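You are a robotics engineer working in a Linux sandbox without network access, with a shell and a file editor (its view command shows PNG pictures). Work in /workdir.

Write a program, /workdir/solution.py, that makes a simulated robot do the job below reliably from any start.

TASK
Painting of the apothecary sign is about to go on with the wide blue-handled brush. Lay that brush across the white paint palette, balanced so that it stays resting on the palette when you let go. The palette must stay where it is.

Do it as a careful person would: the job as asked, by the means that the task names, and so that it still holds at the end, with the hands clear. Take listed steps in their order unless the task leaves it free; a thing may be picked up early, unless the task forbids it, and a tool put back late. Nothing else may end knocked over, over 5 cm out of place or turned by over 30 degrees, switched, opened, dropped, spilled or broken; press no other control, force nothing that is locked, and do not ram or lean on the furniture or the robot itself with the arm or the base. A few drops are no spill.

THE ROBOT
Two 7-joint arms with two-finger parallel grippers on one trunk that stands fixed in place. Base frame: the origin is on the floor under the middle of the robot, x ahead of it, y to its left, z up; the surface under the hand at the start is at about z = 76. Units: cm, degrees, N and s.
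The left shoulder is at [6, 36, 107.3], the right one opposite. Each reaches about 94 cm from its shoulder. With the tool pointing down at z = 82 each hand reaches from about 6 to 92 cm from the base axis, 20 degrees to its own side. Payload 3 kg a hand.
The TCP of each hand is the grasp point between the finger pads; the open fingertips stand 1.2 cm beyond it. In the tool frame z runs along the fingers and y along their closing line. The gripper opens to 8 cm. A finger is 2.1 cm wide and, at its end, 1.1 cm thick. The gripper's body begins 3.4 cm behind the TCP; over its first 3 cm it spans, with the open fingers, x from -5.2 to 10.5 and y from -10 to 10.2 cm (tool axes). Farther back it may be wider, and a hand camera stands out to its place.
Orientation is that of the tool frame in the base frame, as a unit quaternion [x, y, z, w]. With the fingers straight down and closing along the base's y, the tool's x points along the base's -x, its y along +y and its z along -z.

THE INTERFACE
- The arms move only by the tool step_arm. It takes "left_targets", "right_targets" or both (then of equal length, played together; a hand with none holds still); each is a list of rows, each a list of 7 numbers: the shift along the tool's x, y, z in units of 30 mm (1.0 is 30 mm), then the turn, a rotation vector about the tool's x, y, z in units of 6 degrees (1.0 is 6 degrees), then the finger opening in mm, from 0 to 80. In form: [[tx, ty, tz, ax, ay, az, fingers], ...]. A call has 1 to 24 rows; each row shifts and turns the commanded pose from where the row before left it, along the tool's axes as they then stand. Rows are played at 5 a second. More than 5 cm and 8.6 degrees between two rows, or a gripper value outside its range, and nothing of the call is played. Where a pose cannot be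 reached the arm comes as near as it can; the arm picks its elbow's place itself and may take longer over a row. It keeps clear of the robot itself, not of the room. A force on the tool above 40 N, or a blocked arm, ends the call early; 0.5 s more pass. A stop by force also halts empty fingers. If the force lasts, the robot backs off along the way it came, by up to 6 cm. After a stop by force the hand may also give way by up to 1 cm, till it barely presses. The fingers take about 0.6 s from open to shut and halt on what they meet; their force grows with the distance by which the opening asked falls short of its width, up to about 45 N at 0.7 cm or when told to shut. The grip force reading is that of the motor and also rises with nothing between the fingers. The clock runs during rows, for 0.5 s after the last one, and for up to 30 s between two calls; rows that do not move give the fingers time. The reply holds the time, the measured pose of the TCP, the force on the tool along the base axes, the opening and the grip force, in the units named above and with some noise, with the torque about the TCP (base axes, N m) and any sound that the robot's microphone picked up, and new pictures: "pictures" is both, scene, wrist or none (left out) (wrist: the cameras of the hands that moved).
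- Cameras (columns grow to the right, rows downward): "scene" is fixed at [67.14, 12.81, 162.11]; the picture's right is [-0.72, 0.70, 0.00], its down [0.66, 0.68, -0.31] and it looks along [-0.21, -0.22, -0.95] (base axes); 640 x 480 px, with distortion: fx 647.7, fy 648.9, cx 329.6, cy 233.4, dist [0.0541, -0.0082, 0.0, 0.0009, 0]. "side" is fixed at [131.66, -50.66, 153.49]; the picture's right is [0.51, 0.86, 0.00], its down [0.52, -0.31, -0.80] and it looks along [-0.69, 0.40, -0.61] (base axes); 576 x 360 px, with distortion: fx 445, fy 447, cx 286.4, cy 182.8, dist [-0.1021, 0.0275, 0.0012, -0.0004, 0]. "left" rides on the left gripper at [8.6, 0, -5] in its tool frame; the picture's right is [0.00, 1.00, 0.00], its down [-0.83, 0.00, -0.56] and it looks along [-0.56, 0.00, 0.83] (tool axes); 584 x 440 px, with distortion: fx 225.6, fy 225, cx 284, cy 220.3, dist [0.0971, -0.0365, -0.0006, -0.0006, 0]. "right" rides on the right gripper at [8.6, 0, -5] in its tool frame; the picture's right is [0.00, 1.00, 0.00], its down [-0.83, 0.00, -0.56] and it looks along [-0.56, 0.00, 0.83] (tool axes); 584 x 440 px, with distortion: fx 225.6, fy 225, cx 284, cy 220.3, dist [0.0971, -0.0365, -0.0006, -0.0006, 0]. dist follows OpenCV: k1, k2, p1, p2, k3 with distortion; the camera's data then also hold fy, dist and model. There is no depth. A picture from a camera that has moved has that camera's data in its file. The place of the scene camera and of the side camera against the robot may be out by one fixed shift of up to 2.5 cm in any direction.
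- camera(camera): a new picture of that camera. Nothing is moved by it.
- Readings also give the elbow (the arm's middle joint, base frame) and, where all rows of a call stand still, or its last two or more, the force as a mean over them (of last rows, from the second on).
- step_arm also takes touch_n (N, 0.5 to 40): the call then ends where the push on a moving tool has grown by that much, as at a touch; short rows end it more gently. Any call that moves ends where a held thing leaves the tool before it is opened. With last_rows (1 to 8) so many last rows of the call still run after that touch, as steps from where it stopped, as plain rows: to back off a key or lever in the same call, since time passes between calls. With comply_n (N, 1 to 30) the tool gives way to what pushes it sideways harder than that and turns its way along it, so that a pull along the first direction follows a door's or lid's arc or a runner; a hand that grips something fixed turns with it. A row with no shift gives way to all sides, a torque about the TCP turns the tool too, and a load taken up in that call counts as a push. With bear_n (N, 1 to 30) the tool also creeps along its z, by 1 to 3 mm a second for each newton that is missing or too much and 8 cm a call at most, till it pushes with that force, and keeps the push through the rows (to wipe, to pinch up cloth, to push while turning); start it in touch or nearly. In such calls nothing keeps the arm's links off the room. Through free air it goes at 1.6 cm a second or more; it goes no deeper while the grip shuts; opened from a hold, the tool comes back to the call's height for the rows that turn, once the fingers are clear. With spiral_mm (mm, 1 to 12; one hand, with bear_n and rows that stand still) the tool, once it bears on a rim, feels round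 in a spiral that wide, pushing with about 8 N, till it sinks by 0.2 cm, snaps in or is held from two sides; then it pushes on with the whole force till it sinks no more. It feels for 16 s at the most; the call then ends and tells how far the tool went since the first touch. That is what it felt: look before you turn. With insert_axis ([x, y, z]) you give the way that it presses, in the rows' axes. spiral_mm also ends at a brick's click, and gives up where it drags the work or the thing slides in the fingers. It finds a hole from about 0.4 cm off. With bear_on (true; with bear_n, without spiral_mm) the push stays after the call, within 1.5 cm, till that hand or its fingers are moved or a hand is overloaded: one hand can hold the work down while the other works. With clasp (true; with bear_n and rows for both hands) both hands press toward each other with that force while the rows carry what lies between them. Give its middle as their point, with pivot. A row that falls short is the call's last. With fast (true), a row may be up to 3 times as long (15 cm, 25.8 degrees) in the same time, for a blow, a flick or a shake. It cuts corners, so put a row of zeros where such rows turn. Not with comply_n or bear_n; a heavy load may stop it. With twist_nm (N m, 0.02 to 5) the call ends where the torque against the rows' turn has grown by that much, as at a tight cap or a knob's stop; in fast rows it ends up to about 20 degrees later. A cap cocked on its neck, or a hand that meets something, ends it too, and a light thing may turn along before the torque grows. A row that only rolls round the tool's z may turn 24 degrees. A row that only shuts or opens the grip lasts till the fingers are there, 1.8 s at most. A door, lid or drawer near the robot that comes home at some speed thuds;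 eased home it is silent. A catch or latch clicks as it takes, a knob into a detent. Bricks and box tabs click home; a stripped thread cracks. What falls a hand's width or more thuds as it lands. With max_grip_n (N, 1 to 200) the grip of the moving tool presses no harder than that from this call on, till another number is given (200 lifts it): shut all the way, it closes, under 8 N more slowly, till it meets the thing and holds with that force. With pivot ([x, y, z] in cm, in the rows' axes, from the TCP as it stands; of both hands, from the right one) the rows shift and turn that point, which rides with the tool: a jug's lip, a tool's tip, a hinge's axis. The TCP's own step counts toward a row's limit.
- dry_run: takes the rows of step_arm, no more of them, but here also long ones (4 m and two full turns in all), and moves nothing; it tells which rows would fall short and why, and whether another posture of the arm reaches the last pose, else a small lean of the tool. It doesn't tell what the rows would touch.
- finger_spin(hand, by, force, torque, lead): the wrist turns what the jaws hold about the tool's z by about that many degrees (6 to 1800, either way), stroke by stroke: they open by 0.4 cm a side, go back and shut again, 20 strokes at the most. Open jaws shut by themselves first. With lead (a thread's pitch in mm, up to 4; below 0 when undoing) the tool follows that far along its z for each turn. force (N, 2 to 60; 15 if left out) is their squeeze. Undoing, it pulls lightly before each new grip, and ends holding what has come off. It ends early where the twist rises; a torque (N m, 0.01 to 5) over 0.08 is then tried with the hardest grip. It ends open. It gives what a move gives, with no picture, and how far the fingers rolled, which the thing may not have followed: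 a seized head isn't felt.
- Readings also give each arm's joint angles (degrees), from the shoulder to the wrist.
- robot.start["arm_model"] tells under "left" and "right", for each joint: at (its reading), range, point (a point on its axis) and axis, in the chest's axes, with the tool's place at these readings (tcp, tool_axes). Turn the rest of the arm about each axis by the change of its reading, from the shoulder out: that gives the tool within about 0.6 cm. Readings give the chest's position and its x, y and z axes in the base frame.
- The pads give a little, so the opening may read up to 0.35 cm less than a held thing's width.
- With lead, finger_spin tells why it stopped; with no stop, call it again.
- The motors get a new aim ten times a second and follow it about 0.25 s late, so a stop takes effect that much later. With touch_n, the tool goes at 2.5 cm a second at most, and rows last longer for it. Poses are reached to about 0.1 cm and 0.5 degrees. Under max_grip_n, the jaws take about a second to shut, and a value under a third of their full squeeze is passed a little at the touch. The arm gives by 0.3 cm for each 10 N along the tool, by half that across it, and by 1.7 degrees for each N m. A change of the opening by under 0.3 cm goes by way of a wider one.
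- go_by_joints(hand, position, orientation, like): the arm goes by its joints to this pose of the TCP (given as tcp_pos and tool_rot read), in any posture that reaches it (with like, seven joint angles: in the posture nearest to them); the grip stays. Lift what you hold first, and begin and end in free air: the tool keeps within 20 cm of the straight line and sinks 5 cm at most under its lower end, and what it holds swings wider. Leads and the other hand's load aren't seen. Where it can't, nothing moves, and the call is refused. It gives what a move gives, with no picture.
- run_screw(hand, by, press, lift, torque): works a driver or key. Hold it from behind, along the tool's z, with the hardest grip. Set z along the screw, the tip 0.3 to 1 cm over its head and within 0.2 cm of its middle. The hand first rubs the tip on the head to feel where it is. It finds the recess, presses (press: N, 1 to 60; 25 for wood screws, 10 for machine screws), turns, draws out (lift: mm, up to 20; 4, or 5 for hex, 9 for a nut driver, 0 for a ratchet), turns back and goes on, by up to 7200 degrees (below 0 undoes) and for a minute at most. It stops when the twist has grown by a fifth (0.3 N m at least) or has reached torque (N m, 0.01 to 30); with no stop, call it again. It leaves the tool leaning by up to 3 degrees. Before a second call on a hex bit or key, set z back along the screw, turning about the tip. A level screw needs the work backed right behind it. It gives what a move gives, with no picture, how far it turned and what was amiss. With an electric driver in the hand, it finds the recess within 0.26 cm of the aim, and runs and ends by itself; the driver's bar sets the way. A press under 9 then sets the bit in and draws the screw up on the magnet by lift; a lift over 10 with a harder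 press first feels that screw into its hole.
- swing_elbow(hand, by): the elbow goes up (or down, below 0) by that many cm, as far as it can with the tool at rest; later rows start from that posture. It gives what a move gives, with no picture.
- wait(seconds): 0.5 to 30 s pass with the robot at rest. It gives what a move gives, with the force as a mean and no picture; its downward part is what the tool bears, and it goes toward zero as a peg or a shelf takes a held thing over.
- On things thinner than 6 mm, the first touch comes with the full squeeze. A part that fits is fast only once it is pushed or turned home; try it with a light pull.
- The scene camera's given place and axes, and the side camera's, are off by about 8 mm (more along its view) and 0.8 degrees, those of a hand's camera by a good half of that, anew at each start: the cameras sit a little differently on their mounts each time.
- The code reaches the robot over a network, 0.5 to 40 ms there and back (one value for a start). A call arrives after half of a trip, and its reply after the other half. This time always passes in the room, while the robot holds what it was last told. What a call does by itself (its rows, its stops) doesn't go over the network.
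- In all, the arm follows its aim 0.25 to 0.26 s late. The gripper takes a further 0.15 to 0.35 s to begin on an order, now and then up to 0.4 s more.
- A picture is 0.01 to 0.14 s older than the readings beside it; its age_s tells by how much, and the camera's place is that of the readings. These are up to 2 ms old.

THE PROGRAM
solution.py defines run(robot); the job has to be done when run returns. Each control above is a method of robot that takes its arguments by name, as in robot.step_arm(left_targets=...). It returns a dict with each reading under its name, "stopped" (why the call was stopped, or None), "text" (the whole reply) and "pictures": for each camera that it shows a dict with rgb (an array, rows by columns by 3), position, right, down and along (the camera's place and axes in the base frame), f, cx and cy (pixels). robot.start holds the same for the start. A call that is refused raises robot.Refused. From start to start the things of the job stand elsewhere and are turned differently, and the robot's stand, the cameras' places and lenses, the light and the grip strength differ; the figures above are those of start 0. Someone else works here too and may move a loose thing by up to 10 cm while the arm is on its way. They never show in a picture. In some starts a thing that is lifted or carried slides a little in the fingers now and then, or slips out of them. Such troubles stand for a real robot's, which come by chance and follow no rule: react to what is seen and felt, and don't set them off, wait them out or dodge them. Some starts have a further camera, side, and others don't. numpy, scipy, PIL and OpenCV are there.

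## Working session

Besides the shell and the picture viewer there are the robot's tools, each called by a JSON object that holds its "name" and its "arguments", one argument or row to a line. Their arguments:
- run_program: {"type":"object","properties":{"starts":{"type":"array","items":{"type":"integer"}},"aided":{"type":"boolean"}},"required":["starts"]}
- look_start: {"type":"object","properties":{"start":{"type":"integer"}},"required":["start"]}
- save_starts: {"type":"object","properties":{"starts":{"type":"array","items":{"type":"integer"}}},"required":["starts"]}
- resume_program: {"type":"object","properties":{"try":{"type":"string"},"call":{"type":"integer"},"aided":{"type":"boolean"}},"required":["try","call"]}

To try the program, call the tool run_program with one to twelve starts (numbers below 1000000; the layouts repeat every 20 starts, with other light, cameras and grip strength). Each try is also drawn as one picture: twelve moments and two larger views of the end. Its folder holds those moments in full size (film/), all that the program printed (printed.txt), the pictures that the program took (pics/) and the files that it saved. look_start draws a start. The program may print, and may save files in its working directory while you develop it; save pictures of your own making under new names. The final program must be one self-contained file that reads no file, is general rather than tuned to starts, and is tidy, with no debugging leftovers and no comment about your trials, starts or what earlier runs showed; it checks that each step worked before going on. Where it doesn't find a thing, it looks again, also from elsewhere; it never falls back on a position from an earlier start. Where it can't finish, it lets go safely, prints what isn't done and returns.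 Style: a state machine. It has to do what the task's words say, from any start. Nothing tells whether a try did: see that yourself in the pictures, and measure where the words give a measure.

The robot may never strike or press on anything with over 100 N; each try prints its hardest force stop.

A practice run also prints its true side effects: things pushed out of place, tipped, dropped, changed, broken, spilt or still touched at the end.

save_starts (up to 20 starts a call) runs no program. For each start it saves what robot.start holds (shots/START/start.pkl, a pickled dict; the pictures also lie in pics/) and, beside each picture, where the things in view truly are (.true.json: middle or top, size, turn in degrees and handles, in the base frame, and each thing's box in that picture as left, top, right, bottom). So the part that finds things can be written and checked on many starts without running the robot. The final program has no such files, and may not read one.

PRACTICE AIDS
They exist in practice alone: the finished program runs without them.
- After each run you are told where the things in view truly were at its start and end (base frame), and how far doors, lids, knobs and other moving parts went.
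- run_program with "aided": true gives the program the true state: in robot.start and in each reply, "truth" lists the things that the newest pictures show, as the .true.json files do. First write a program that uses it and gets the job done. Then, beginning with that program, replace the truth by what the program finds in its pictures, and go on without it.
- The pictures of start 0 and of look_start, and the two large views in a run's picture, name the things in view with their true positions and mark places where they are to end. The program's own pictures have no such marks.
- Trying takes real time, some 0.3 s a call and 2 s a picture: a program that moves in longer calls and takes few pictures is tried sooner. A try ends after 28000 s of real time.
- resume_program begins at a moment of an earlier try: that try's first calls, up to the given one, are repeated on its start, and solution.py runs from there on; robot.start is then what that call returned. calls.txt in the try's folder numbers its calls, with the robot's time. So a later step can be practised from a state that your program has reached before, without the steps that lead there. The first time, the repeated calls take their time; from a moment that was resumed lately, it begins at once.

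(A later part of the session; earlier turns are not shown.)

View /workdir/dev/a.png

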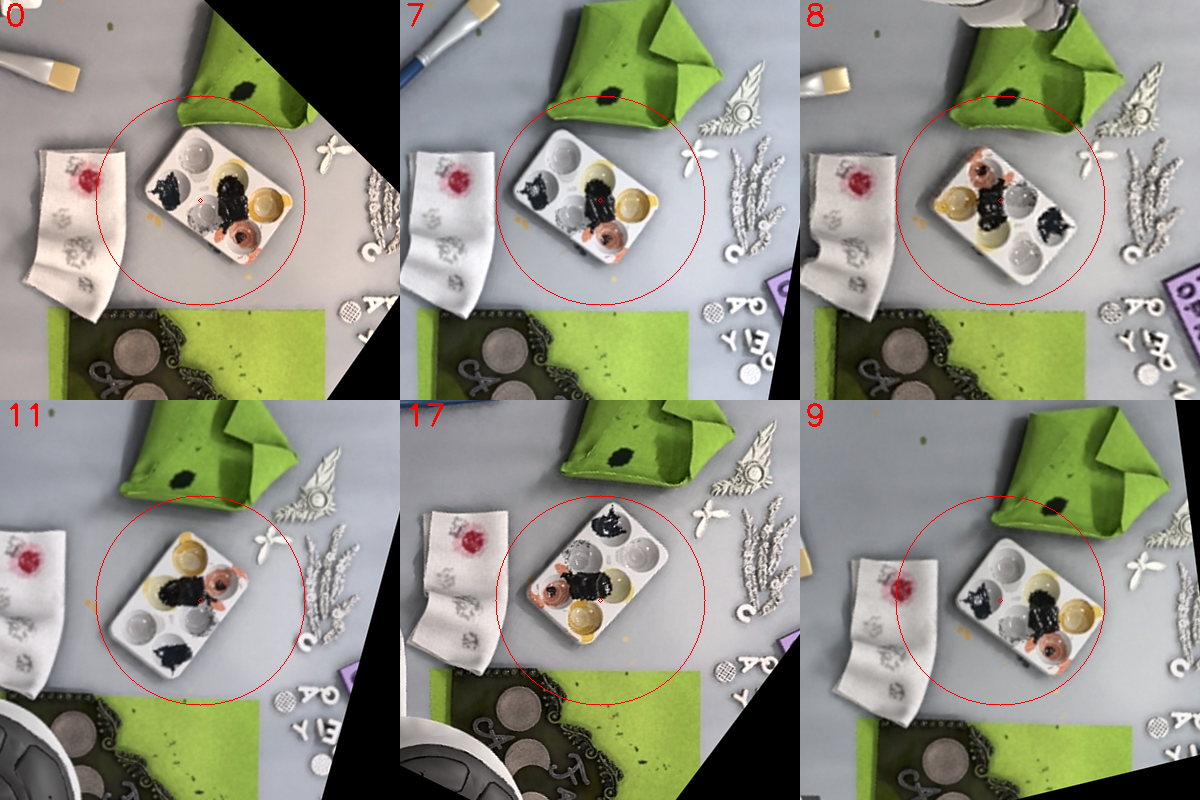

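```bash
cd /workdir; cat > dev/motion.py <<'E'
import numpy as np, pickle
from scipy.spatial.transform import Rotation as Rot
def tool_rot(yaw, lean=0.0):
    "fingers down; -tool x points along yaw; lean tips the fingers toward yaw"
    return Rot.from_euler('z',yaw,degrees=True)*Rot.from_euler('y',180-lean,degrees=True)
def rows_to(p0,r0,p1,r1,w,step=4.0,turn=8.0,nmin=1):
    rv=(r0.inv()*r1).as_rotvec()
    n=max(nmin,int(np.ceil(np.linalg.norm(np.array(p1)-p0)/step)),int(np.ceil(np.degrees(np.linalg.norm(rv))/turn)))
    rows=[]
    for i in range(n):
        r=r0*Rot.from_rotvec(rv*i/n)
        rows.append([*map(float,r.inv().apply((np.array(p1)-p0)/n)/3),*map(float,np.degrees(rv)/n/6),w])
    return rows
class A:
    def __init__(s,robot): s.r=robot; s.last=robot.start; s.log=[]
    def pose(s,h): return np.array(s.last[h+'_tcp_pos']),Rot.from_quat(s.last[h+'_tool_rot'])
    def go(s,h,p,r,w=80,pics='none',step=4.0,**k):
        rows=rows_to(*s.pose(h),p,r,w,step)
        while rows:
            s.last=s.r.step_arm(**{h+'_targets':rows[:24]},pictures=pics if len(rows)<=24 else 'none',**k); rows=rows[24:]
        print(h,p,'->',s.last[h+'_tcp_pos'],s.last['stopped'],s.last[h+'_joint angles'],s.last[h+'_width'],s.last[h+'_contact_force'],s.last['t'])
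        s.log.append(s.last)
        return s.last
E
cat dev/motion.py > solution.py; cat >> solution.py <<'E'
def run(robot):
    a=A(robot)
    T={t['name']:t for t in robot.start['truth']} if isinstance(robot.start['truth'],list) else robot.start['truth']
    print(type(robot.start['truth']), list(T))
    P=np.array(T['paint palette']['centre']); B=np.array(T['varnish brush']['centre'])
    a.go('left',[50,36,105],tool_rot(0))
    for (p,yaw,lean) in [([84.3,-8.8,78.5],-38,0),([84.3,-8.8,78.5],-38,10),([84.3,-8.8,78.5],0,10),([86.4,-6.2,78.5],50,10),([86.4,-6.2,78.5],50,15),([86.4,-6.2,78.5],20,15),([80,-8.8,78.5],0,0),([82,-8.8,78.5],0,0)]:
        d=robot.dry_run(right_targets=rows_to(*a.pose('right'),p,tool_rot(yaw,lean),80))
        print(p,yaw,lean,{k:v for k,v in d.items()})
    a.go('right',[P[0]-2,P[1],95],tool_rot(0),pics='both')
    a.go('right',[P[0]+3,P[1],88],tool_rot(0),pics='wrist')
    a.go('right',[P[0]+2,P[1]-2,83],tool_rot(-38),pics='wrist')
    a.go('right',[P[0]-5,P[1],83],tool_rot(0),pics='wrist')
    a.go('right',[P[0]-5,P[1],92],tool_rot(0))
    y=T['varnish brush']['yaw']
    a.go('right',[B[0]+3,B[1],92],tool_rot(y),pics='wrist')
    a.go('right',[B[0],B[1],83],tool_rot(y),pics='wrist')
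    a.go('right',[B[0],B[1],83],tool_rot(y),w=30,pics='wrist')
    a.go('right',[B[0],B[1],83],tool_rot(y+90),w=0,pics='wrist')
    print(a.last['text']); print(robot.camera(camera='scene').keys())
    pickle.dump(a.log,open('log.pkl','wb'))
E
```

```text
(no output)
```

{"name": "run_program", "arguments": {
  "starts": [0],
  "aided": true
}}

```text
start 0: the program ran to its end; ended at 17 s after 19 calls; force stops 0; side effects: none; picture: runs/002_start0/film.png
truly, at the start (base frame, cm): varnish brush middle [50.6, 5.5, 76.7], turned -17.0 degrees; paint palette middle [74.3, -8.8, 76.6], turned -90.0 degrees; apothecary sign middle [68.6, -36.1, 76.6], turned -90.0 degrees; lamp black paint tube middle [58.1, 19.6, 77.3], turned 93.0 degrees; tube cap middle [49.8, 19.2, 78.4], turned 93.0 degrees; felt sheet middle [71.1, -36.7, 76.1]; antique gold paint tube middle [58.6, 29.0, 77.3], turned 87.0 degrees; tube cap middle [50.3, 29.5, 78.4], turned 87.0 degrees; copper paint tube middle [57.6, 36.7, 77.3], turned 92.0 degrees; terry rag middle [60.7, -12.0, 76.9]; tube cap middle [49.3, 36.3, 78.4], turned 92.0 degrees; flat paint brush middle [53.8, -54.6, 76.7], turned 63.0 degrees; tube cap middle [57.7, -57.5, 78.4], turned 92.0 degrees; letter o middle [84.3, -39.1, 76.2], turned -90.0 degrees; pearl grey paint tube middle [66.0, -57.3, 77.3], turned 92.0 degrees; letter o middle [85.4, -37.5, 76.2], turned -90.0 degrees
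truly, at the end (base frame, cm): varnish brush middle [44.0, 9.3, 76.7], turned -17.0 degrees; paint palette middle [74.3, -8.8, 76.6], turned -90.0 degrees; tube cap middle [49.8, 19.2, 78.4], turned 93.0 degrees; lamp black paint tube middle [58.1, 19.6, 77.3], turned 93.0 degrees; terry rag middle [60.7, -12.0, 76.9]; tube cap middle [50.3, 29.5, 78.4], turned 87.0 degrees; antique gold paint tube middle [58.6, 29.0, 77.3], turned 87.0 degrees; tube cap middle [49.3, 36.3, 78.4], turned 92.0 degrees; tube cap middle [49.8, 45.0, 78.4], turned 90.0 degrees; copper paint tube middle [57.6, 36.7, 77.3], turned 92.0 degrees; felt scrap middle [79.0, 3.7, 77.2]; olive green paint tube middle [58.1, 45.0, 77.3], turned 90.0 degrees; dragonfly middle [85.8, -5.0, 76.2], turned -90.0 degrees; corner ornament middle [89.0, 1.0, 76.2], turned -90.0 degrees; detail brush middle [78.0, 36.0, 76.3], turned -86.0 degrees; long full garland middle [89.7, -9.1, 76.2], turned -90.0 degrees
.4], 'size': [3.3, 3.3, 1.9], 'yaw': 92.0, 'tilt': 82, 'foot_top_z': [76.7, 80.2]}, {'name': 'letter o', 'centre': [84.3, -39.1, 76.2], 'size': [1.8, 1.7, 0.5], 'yaw': -90.0, 'tilt': 0, 'foot_top_z': [76.0, 76.5]}, {'name': 'pearl grey paint tube', 'centre': [66.0, -57.3, 77.3], 'size': [6.8, 4.3, 17.0], 'yaw': 92.0, 'tilt': 82, 'foot_top_z': [74.0, 80.5]}], 'pictures': {}}
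right [np.float64(72.3), np.float64(-8.8), 95] -> [72.14, -8.9, 95.05] None [18.2, 36.5, 5.2, 83.6, -3.7, 60.2, 24.3] 8.01 [-0.2, -0.8, 1.1] 3.9
right [np.float64(77.3), np.float64(-8.8), 88] -> [77.2, -8.72, 87.93] None [17.9, 51.9, 4.6, 67.7, -3.8, 60.4, 22.7] 8.01 [-1.1, 0.3, 0.4] 5.0
right [np.float64(76.3), np.float64(-10.8), 83] -> [76.64, -10.83, 83.0] None [21.4, 53.2, -2.5, 72.9, 2.2, 53.7, 56.8] 8.01 [0.1, 0.1, 0.3] 6.6
right [np.float64(69.3), np.float64(-8.8), 83] -> [69.17, -8.68, 83.17] None [18.9, 41.9, 5.1, 93.6, -4.6, 44.8, 25.6] 8.01 [-0.4, -0.4, 0.5] 8.2
right [np.float64(69.3), np.float64(-8.8), 92] -> [69.28, -8.82, 91.95] None [18.8, 33.7, 5.4, 93.2, -4.0, 53.1, 25.8] 8.01 [0.1, -0.1, -0.9] 9.4
right [np.float64(53.6), np.float64(5.5), 92] -> [53.79, 5.63, 91.98] None [34.9, 24.9, 6.7, 107.8, -4.0, 47.6, 60.9] 8.01 [0.8, -1.0, 0.1] 11.1
right [np.float64(50.6), np.float64(5.5), 83] -> [50.42, 5.57, 83.23] None [36.8, 30.5, 6.3, 114.2, -5.5, 35.6, 63.8] 8.01 [-0.9, -0.1, 0.3] 12.3
right [np.float64(50.6), np.float64(5.5), 83] -> [50.6, 5.43, 82.93] None [36.4, 30.9, 6.5, 114.1, -5.1, 35.4, 63.1] 3.02 [-0.3, 0.3, 0.2] 13.5
right [np.float64(50.6), np.float64(5.5), 83] -> [50.73, 5.42, 82.9] None [20.4, 33.4, 22.7, 113.2, -20.7, 37.5, -16.9] 0.0 [-0.4, 0.2, 0.0] 16.5
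t: 16.5
left_tcp_pos: [49.97, 35.94, 105.04]
left_tool_rot: [0.0, 1.0, 0.0, 0.0]
left_contact_force: [0.4, -0.2, 0.6]
left_torque: [0.03, 0.0, -0.01]
left_width: 7.98
left_gripper_force: 0.0
left_joint angles: [3.8, -17.2, -3.6, 140.5, -1.3, 56.7, 1.1]
left_elbow: [4.84, 36.65, 139.89]
right_tcp_pos: [50.73, 5.42, 82.9]
right_tool_rot: [-0.597, 0.802, -0.001, -0.001]
right_contact_force: [-0.4, 0.2, 0.0]
right_torque: [0.01, -0.01, -0.05]
right_width: 0.0
right_gripper_force: 34.0
right_joint angles: [20.4, 33.4, 22.7, 113.2, -20.7, 37.5, -16.9]
right_elbow: [27.32, -24.46, 129.45]
right joints allow a turn about the tool's z of: [180.0, -210.0]
chest position: [-0.02, 0.01, 107.3]
chest axes: [[1.0, 0.0, 0.0], [0.0, 1.0, 0.0], [0.0, 0.0, 1.0]]
dict_keys(['stopped', 'text', 'taken', 'truth', 'pictures'])
```

```bash
cd /workdir; ls runs/002_start0 runs/002_start0/pics; cut -c1-620 runs/002_start0/printed.txt | head -11; cat runs/002_start0/calls.txt | cut -c1-150
```

```text
runs/002_start0:
calls.txt
film
film.png
log.pkl
pics
printed.txt
solution.py

runs/002_start0/pics:
000_left.json
000_left.png
000_right.json
000_right.png
000_scene.json
000_scene.png
000_side.json
000_side.png
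010_right.json
010_right.png
010_scene.json
010_scene.png
011_right.json
011_right.png
012_right.json
012_right.png
013_right.json
013_right.png
016_right.json
016_right.png
017_right.json
017_right.png
018_right.json
018_right.png
019_right.json
019_right.png
021_scene.json
021_scene.png
<class 'list'> ['varnish brush', 'paint palette', 'apothecary sign', 'lamp black paint tube', 'tube cap', 'felt sheet', 'antique gold paint tube', 'copper paint tube', 'terry rag', 'flat paint brush', 'letter o', 'pearl grey paint tube']
left [50, 36, 105] -> [49.98, 35.89, 104.98] None [3.9, -17.2, -3.7, 140.6, -1.1, 56.5, 0.9] 7.98 [0.4, 0.3, -0.5] 1.6
[84.3, -8.8, 78.5] -38 0 {'stopped': None, 'text': 'right hand would fall short: row 10 (row 10: the arm is stretched; short by 3.0 cm and 3.0 degrees; no clear posture reaches the last pose from here; it does with the tool turned by [4.0, -30.0, 0.0] degrees about the base axes)', 'right hand would fall short': 'row 10 (row 10: the arm is stretched; short by 3.0 cm and 3.0 degrees; no clear posture reaches the last pose from here; it does with the tool turned by [4.0, -30.0, 0.0] degrees about the base axes)', 'truth': [{'name': 'varnish brush', 'centre': [50.6, 5.5, 76.7], 'size': [21.0, 2.5, 1.4], 'yaw': -17.0
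[84.3, -8.8, 78.5] -38 10 {'stopped': None, 'text': 'right hand would fall short: row 10 (row 10: the arm is stretched; short by 1.0 cm and 1.0 degrees; no clear posture reaches the last pose from here; it does with the tool turned by [23.0, -18.0, 5.0] degrees about the base axes)', 'right hand would fall short': 'row 10 (row 10: the arm is stretched; short by 1.0 cm and 1.0 degrees; no clear posture reaches the last pose from here; it does with the tool turned by [23.0, -18.0, 5.0] degrees about the base axes)', 'truth': [{'name': 'varnish brush', 'centre': [50.6, 5.5, 76.7], 'size': [21.0, 2.5, 1.4], 'yaw': -1
[84.3, -8.8, 78.5] 0 10 {'stopped': None, 'text': 'every row is in reach', 'every row is in reach': '', 'truth': [{'name': 'varnish brush', 'centre': [50.6, 5.5, 76.7], 'size': [21.0, 2.5, 1.4], 'yaw': -17.0, 'tilt': 0, 'foot_top_z': [76.0, 77.4]}, {'name': 'paint palette', 'centre': [74.3, -8.8, 76.6], 'size': [13.1, 14.0, 1.2], 'yaw': -90.0, 'tilt': 0, 'foot_top_z': [76.0, 77.2]}, {'name': 'apothecary sign', 'centre': [68.6, -36.1, 76.6], 'size': [32.8, 19.8, 1.0], 'yaw': -90.0, 'tilt': 0, 'foot_top_z': [76.1, 77.1]}, {'name': 'felt sheet', 'centre': [71.1, -36.7, 76.1], 'corners': [[84.3, -53.6, 76.1], [84.7, 
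[86.4, -6.2, 78.5] 50 10 {'stopped': None, 'text': 'right hand would fall short: row 11 (row 11: the arm is stretched; short by 3.2 cm and 4.0 degrees; no clear posture reaches the last pose from here)', 'right hand would fall short': 'row 11 (row 11: the arm is stretched; short by 3.2 cm and 4.0 degrees; no clear posture reaches the last pose from here)', 'truth': [{'name': 'varnish brush', 'centre': [50.6, 5.5, 76.7], 'size': [21.0, 2.5, 1.4], 'yaw': -17.0, 'tilt': 0, 'foot_top_z': [76.0, 77.4]}, {'name': 'paint palette', 'centre': [74.3, -8.8, 76.6], 'size': [13.1, 14.0, 1.2], 'yaw': -90.0, 'tilt': 0, 'foot_to
[86.4, -6.2, 78.5] 50 15 {'stopped': None, 'text': 'right hand would fall short: row 11 (row 11: the arm is stretched; short by 1.7 cm and 2.0 degrees; no clear posture reaches the last pose from here)', 'right hand would fall short': 'row 11 (row 11: the arm is stretched; short by 1.7 cm and 2.0 degrees; no clear posture reaches the last pose from here)', 'truth': [{'name': 'varnish brush', 'centre': [50.6, 5.5, 76.7], 'size': [21.0, 2.5, 1.4], 'yaw': -17.0, 'tilt': 0, 'foot_top_z': [76.0, 77.4]}, {'name': 'paint palette', 'centre': [74.3, -8.8, 76.6], 'size': [13.1, 14.0, 1.2], 'yaw': -90.0, 'tilt': 0, 'foot_to
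[86.4, -6.2, 78.5] 20 15 {'stopped': None, 'text': 'right hand would fall short: row 11 (row 11: the arm is stretched; short by 1.0 cm and 1.0 degrees; no clear posture reaches the last pose from here)', 'right hand would fall short': 'row 11 (row 11: the arm is stretched; short by 1.0 cm and 1.0 degrees; no clear posture reaches the last pose from here)', 'truth': [{'name': 'varnish brush', 'centre': [50.6, 5.5, 76.7], 'size': [21.0, 2.5, 1.4], 'yaw': -17.0, 'tilt': 0, 'foot_top_z': [76.0, 77.4]}, {'name': 'paint palette', 'centre': [74.3, -8.8, 76.6], 'size': [13.1, 14.0, 1.2], 'yaw': -90.0, 'tilt': 0, 'foot_to
[80, -8.8, 78.5] 0 0 {'stopped': None, 'text': 'every row is in reach', 'every row is in reach': '', 'truth': [{'name': 'varnish brush', 'centre': [50.6, 5.5, 76.7], 'size': [21.0, 2.5, 1.4], 'yaw': -17.0, 'tilt': 0, 'foot_top_z': [76.0, 77.4]}, {'name': 'paint palette', 'centre': [74.3, -8.8, 76.6], 'size': [13.1, 14.0, 1.2], 'yaw': -90.0, 'tilt': 0, 'foot_top_z': [76.0, 77.2]}, {'name': 'apothecary sign', 'centre': [68.6, -36.1, 76.6], 'size': [32.8, 19.8, 1.0], 'yaw': -90.0, 'tilt': 0, 'foot_top_z': [76.1, 77.1]}, {'name': 'felt sheet', 'centre': [71.1, -36.7, 76.1], 'corners': [[84.3, -53.6, 76.1], [84.7, -20
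[82, -8.8, 78.5] 0 0 {'stopped': None, 'text': 'right hand would fall short: row 10 (row 10: the arm is stretched; short by 0.5 cm and 0.0 degrees; no clear posture reaches the last pose from here; it does with the tool turned by [21.0, -21.0, 0.0] degrees about the base axes)', 'right hand would fall short': 'row 10 (row 10: the arm is stretched; short by 0.5 cm and 0.0 degrees; no clear posture reaches the last pose from here; it does with the tool turned by [21.0, -21.0, 0.0] degrees about the base axes)', 'truth': [{'name': 'varnish brush', 'centre': [50.6, 5.5, 76.7], 'size': [21.0, 2.5, 1.4], 'yaw': -17.0, 
right [np.float64(72.3), np.float64(-8.8), 95] -> [72.14, -8.9, 95.05] None [18.2, 36.5, 5.2, 83.6, -3.7, 60.2, 24.3] 8.01 [-0.2, -0.8, 1.1] 3.9
1 1.6 s step_arm
2 1.7 s dry_run
3 1.7 s dry_run
4 1.7 s dry_run
5 1.8 s dry_run
6 1.8 s dry_run
7 1.9 s dry_run
8 1.9 s dry_run
9 1.9 s dry_run
10 3.9 s step_arm
11 5.0 s step_arm
12 6.6 s step_arm
13 8.2 s step_arm
14 9.4 s step_arm
15 11.1 s step_arm
16 12.3 s step_arm
17 13.5 s step_arm
18 16.5 s step_arm
19 16.6 s camera
```

View /workdir/runs/002_start0/film.png

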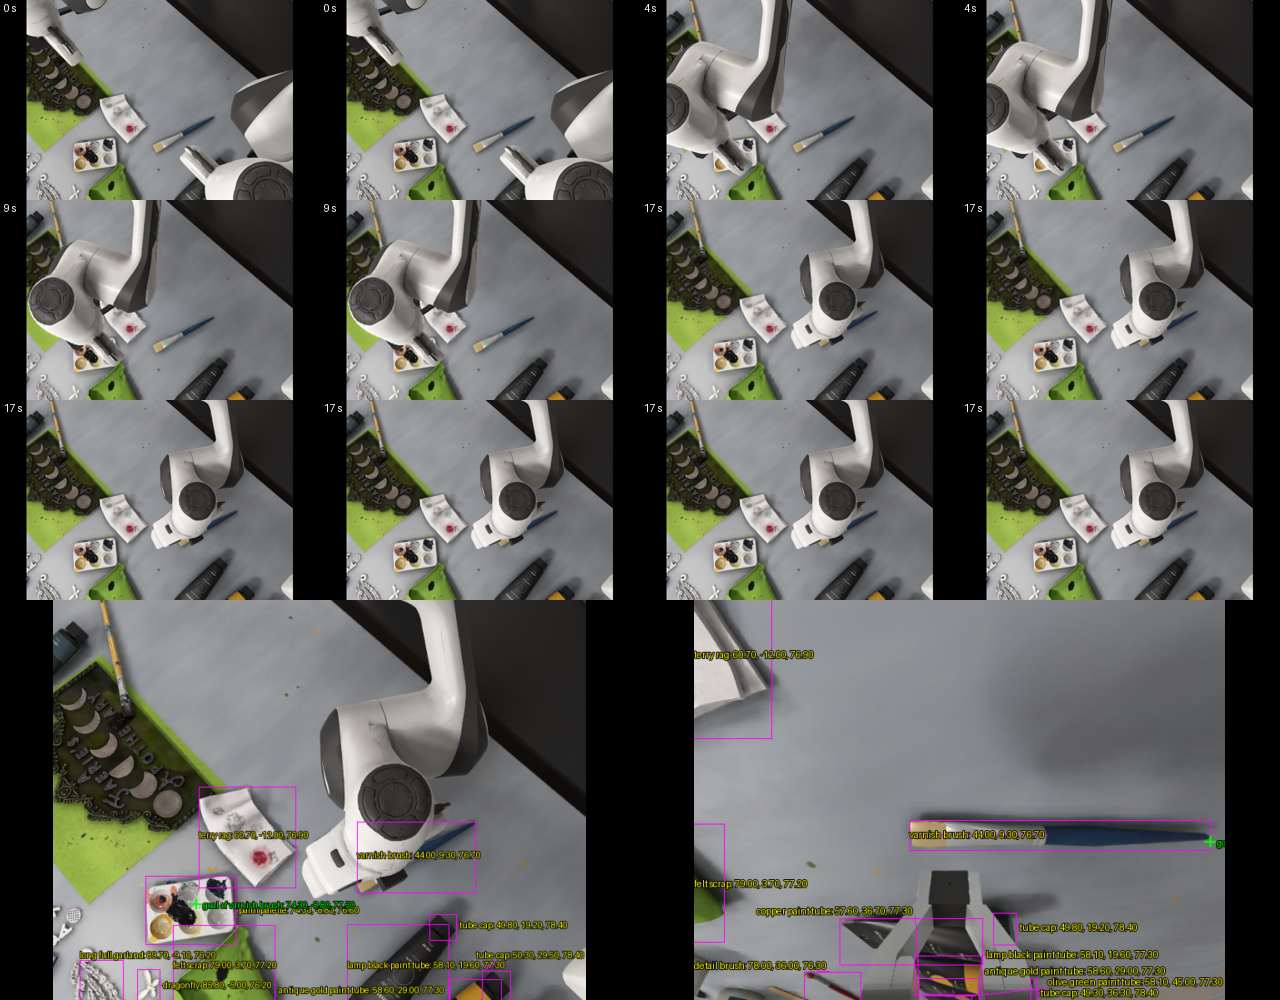

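```bash
cd /workdir; python3 - <<'E'
import cv2,numpy as np
ims=[cv2.imread(f'runs/002_start0/pics/{n:03d}_right.png') for n in (10,11,12,16,17,18)]
cv2.imwrite('dev/a.png',np.vstack([np.hstack(ims[:3]),np.hstack(ims[3:])]))
E
```

```text
(no output)
```

View /workdir/dev/a.png

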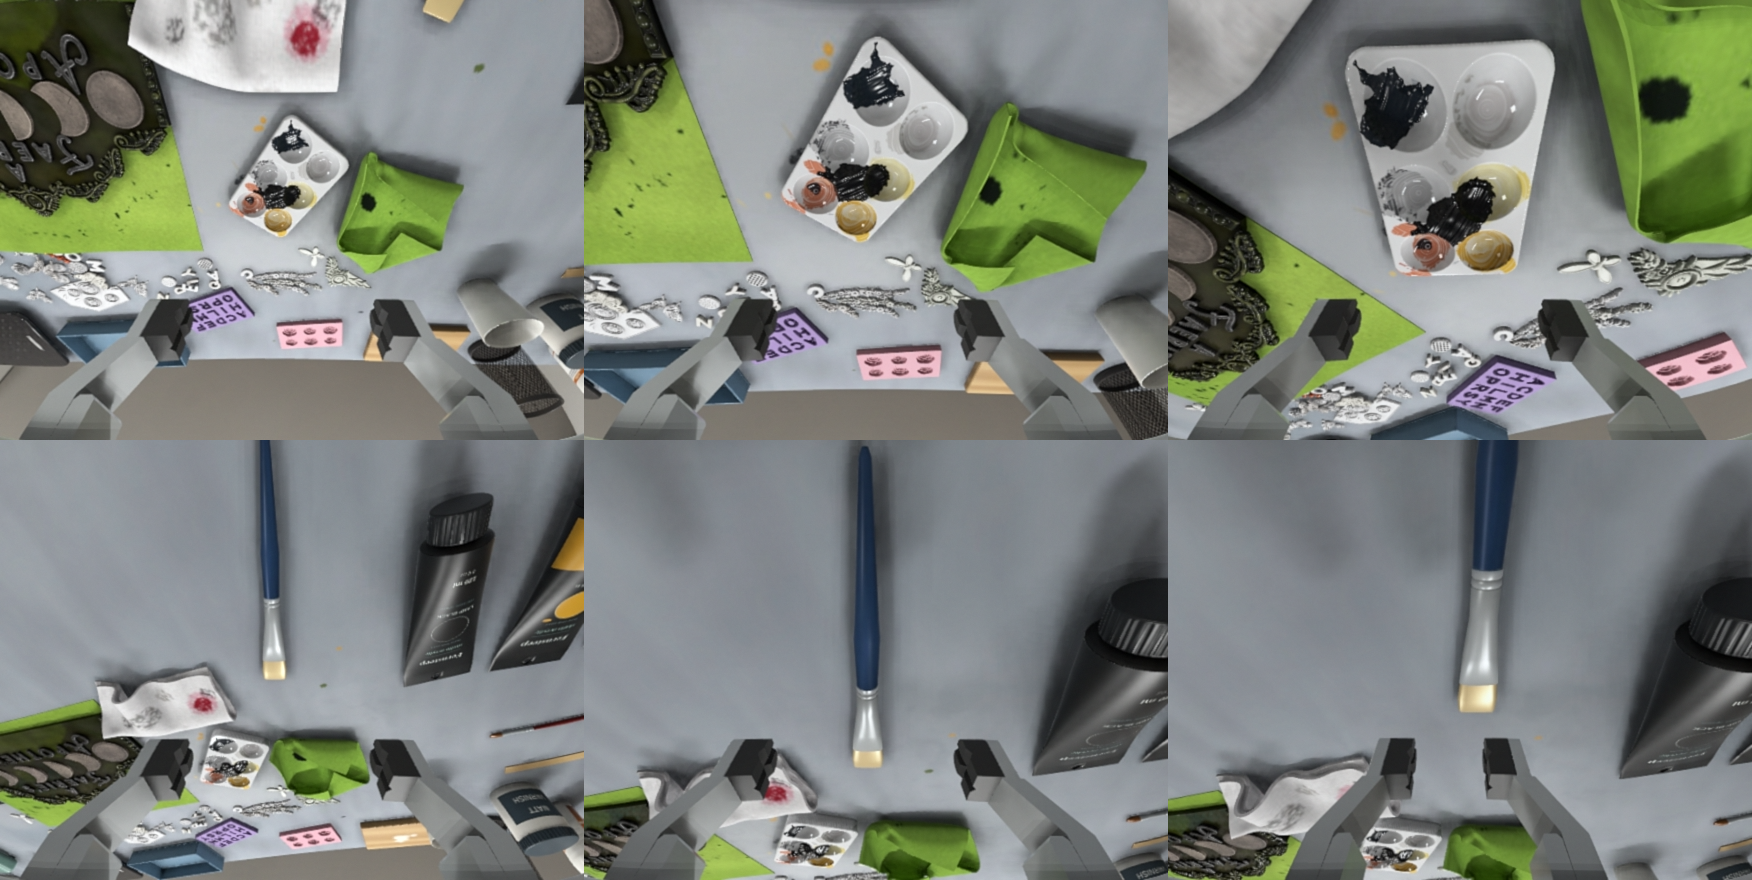

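```bash
cd /workdir; cat dev/motion.py > solution.py; cat >> solution.py <<'E'
def wrap(a): return (a+180)%360-180
class B(A):
    def yawlean(s,h):
        r=Rot.from_quat(s.last[h+'_tool_rot']).as_matrix()
        yaw=np.degrees(np.arctan2(-r[0,1],r[1,1])); f=np.array([np.cos(np.radians(yaw)),np.sin(np.radians(yaw)),0])
        p=s.last[h+'_tcp_pos']; az=np.degrees(np.arctan2(p[1]+36,p[0]-6))
        est=az-s.last[h+'_joint angles'][6]
        return est+wrap(yaw-est),np.degrees(np.arcsin(r[:,2]@f))
    def mv(s,p,yaw,lean,w,pics='wrist',step=4.0,keep=False,**k):
        h='right'; p0,r0=s.pose(h); y0,l0=s.yawlean(h); p=np.array(p,float)
        az=np.degrees(np.arctan2(p[1]+36,p[0]-6))
        yaw=y0+wrap(yaw-y0) if keep else az+45+wrap(yaw-az-45)
        n=int(max(1,np.ceil(np.linalg.norm(p-p0)/step),np.ceil(np.hypot(yaw-y0,lean-l0)/8)))
        rows=[];pp,rp=p0,r0
        for i in range(1,n+1):
            t=i/n; pi=p0+(p-p0)*t; ri=tool_rot(y0+(yaw-y0)*t,l0+(lean-l0)*t)
            rows.append([*map(float,rp.inv().apply(pi-pp)/3),*map(float,np.degrees((rp.inv()*ri).as_rotvec())/6),w]); pp,rp=pi,ri
        while rows:
            s.last=s.r.step_arm(right_targets=rows[:24],pictures=pics if len(rows)<=24 else 'none',**k); rows=rows[24:]
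        s.show(np.round(p,1))
    def grip(s,w,pics='wrist',**k):
        s.last=s.r.step_arm(right_targets=[[0,0,0,0,0,0,w]]*3,pictures=pics,**k); s.show('grip')
    def show(s,tag):
        L=s.last; h='right'; s.log.append(L)
        for t in L.get('truth',[]): s.T[t['name']]=t
        b=s.T['varnish brush']; p,r=s.pose(h)
        print(L['t'],tag,L['right_tcp_pos'],L['stopped'],'q7',L['right_joint angles'][6],'w',L['right_width'],L['right_gripper_force'],L['right_contact_force'],'| B',b['centre'],b['yaw'],b['tilt'],'in tool',np.round(r.inv().apply(np.array(b['centre'])-p),1),'P',s.T['paint palette']['centre'],L.get('sound',''))
def run(robot):
    a=B(robot); a.T={t['name']:t for t in robot.start['truth']}
    a.go('left',[45,42,108],tool_rot(0))
    P=np.array(a.T['paint palette']['centre'])
    a.mv([P[0]-3,P[1],97],0,0,80)
    a.mv([P[0]-10,P[1],97],0,0,80)
    az=np.degrees(np.arctan2(P[1]+36,P[0]-6)); dist=np.hypot(P[0]-6,P[1]+36)
    dirn=-38 if dist<79.6 else (-20 if dist<84 else 20)
    d=0 if dist<78 else 3.0
    need=dist-d*np.cos(np.radians(dirn-az))-79.0
    lean=max(0,need/0.36/np.cos(np.radians(dirn-az)))
    print('plan',dirn,d,lean)
    u=lambda y: np.array([np.cos(np.radians(y)),np.sin(np.radians(y)),0])
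    zt=76.15+1.2*np.cos(np.radians(lean))+1.05*np.sin(np.radians(lean))
    for k in range(4):
        b=a.T['varnish brush']; G=np.array(b['centre'])-d*u(b['yaw'])
        a.mv([G[0]+3*u(b['yaw'])[0],G[1]+3*u(b['yaw'])[1],92],b['yaw']+180,-lean,45)
        a.mv([G[0],G[1],82],b['yaw']+180,-lean,45,keep=True)
        if np.linalg.norm(np.array(b['centre'])-a.T['varnish brush']['centre'])>0.3: continue
        a.mv([G[0],G[1],zt],b['yaw']+180,-lean,45,keep=True,step=1,touch_n=5)
        if np.linalg.norm(np.array(b['centre'])-a.T['varnish brush']['centre'])>0.3: continue
        break
    a.grip(0)
    a.mv([G[0],G[1],80],b['yaw']+180,-lean,0,keep=True,step=1)
    a.mv([G[0],G[1],84],b['yaw']+180,-lean,0,keep=True,step=2)
    Q=P-d*u(dirn)
    a.mv([Q[0],Q[1],84],dirn+180,-lean,0,step=3,pics='both')
    a.mv([Q[0],Q[1],81],dirn+180,-lean,0,step=1,keep=True)
    a.mv([Q[0],Q[1],77.5],dirn+180,-lean,0,step=0.2,keep=True,touch_n=2.5)
    a.grip(35)
    a.mv([Q[0],Q[1],84],dirn+180,-lean,35,step=1,keep=True)
    a.mv([Q[0],Q[1],95],dirn+180,-lean,80,keep=True)
    a.mv([55,-30,100],dirn+180,0,80,keep=True,pics='both')
    pickle.dump(a.log,open('log.pkl','wb'))
E
```

```text
(no output)
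```

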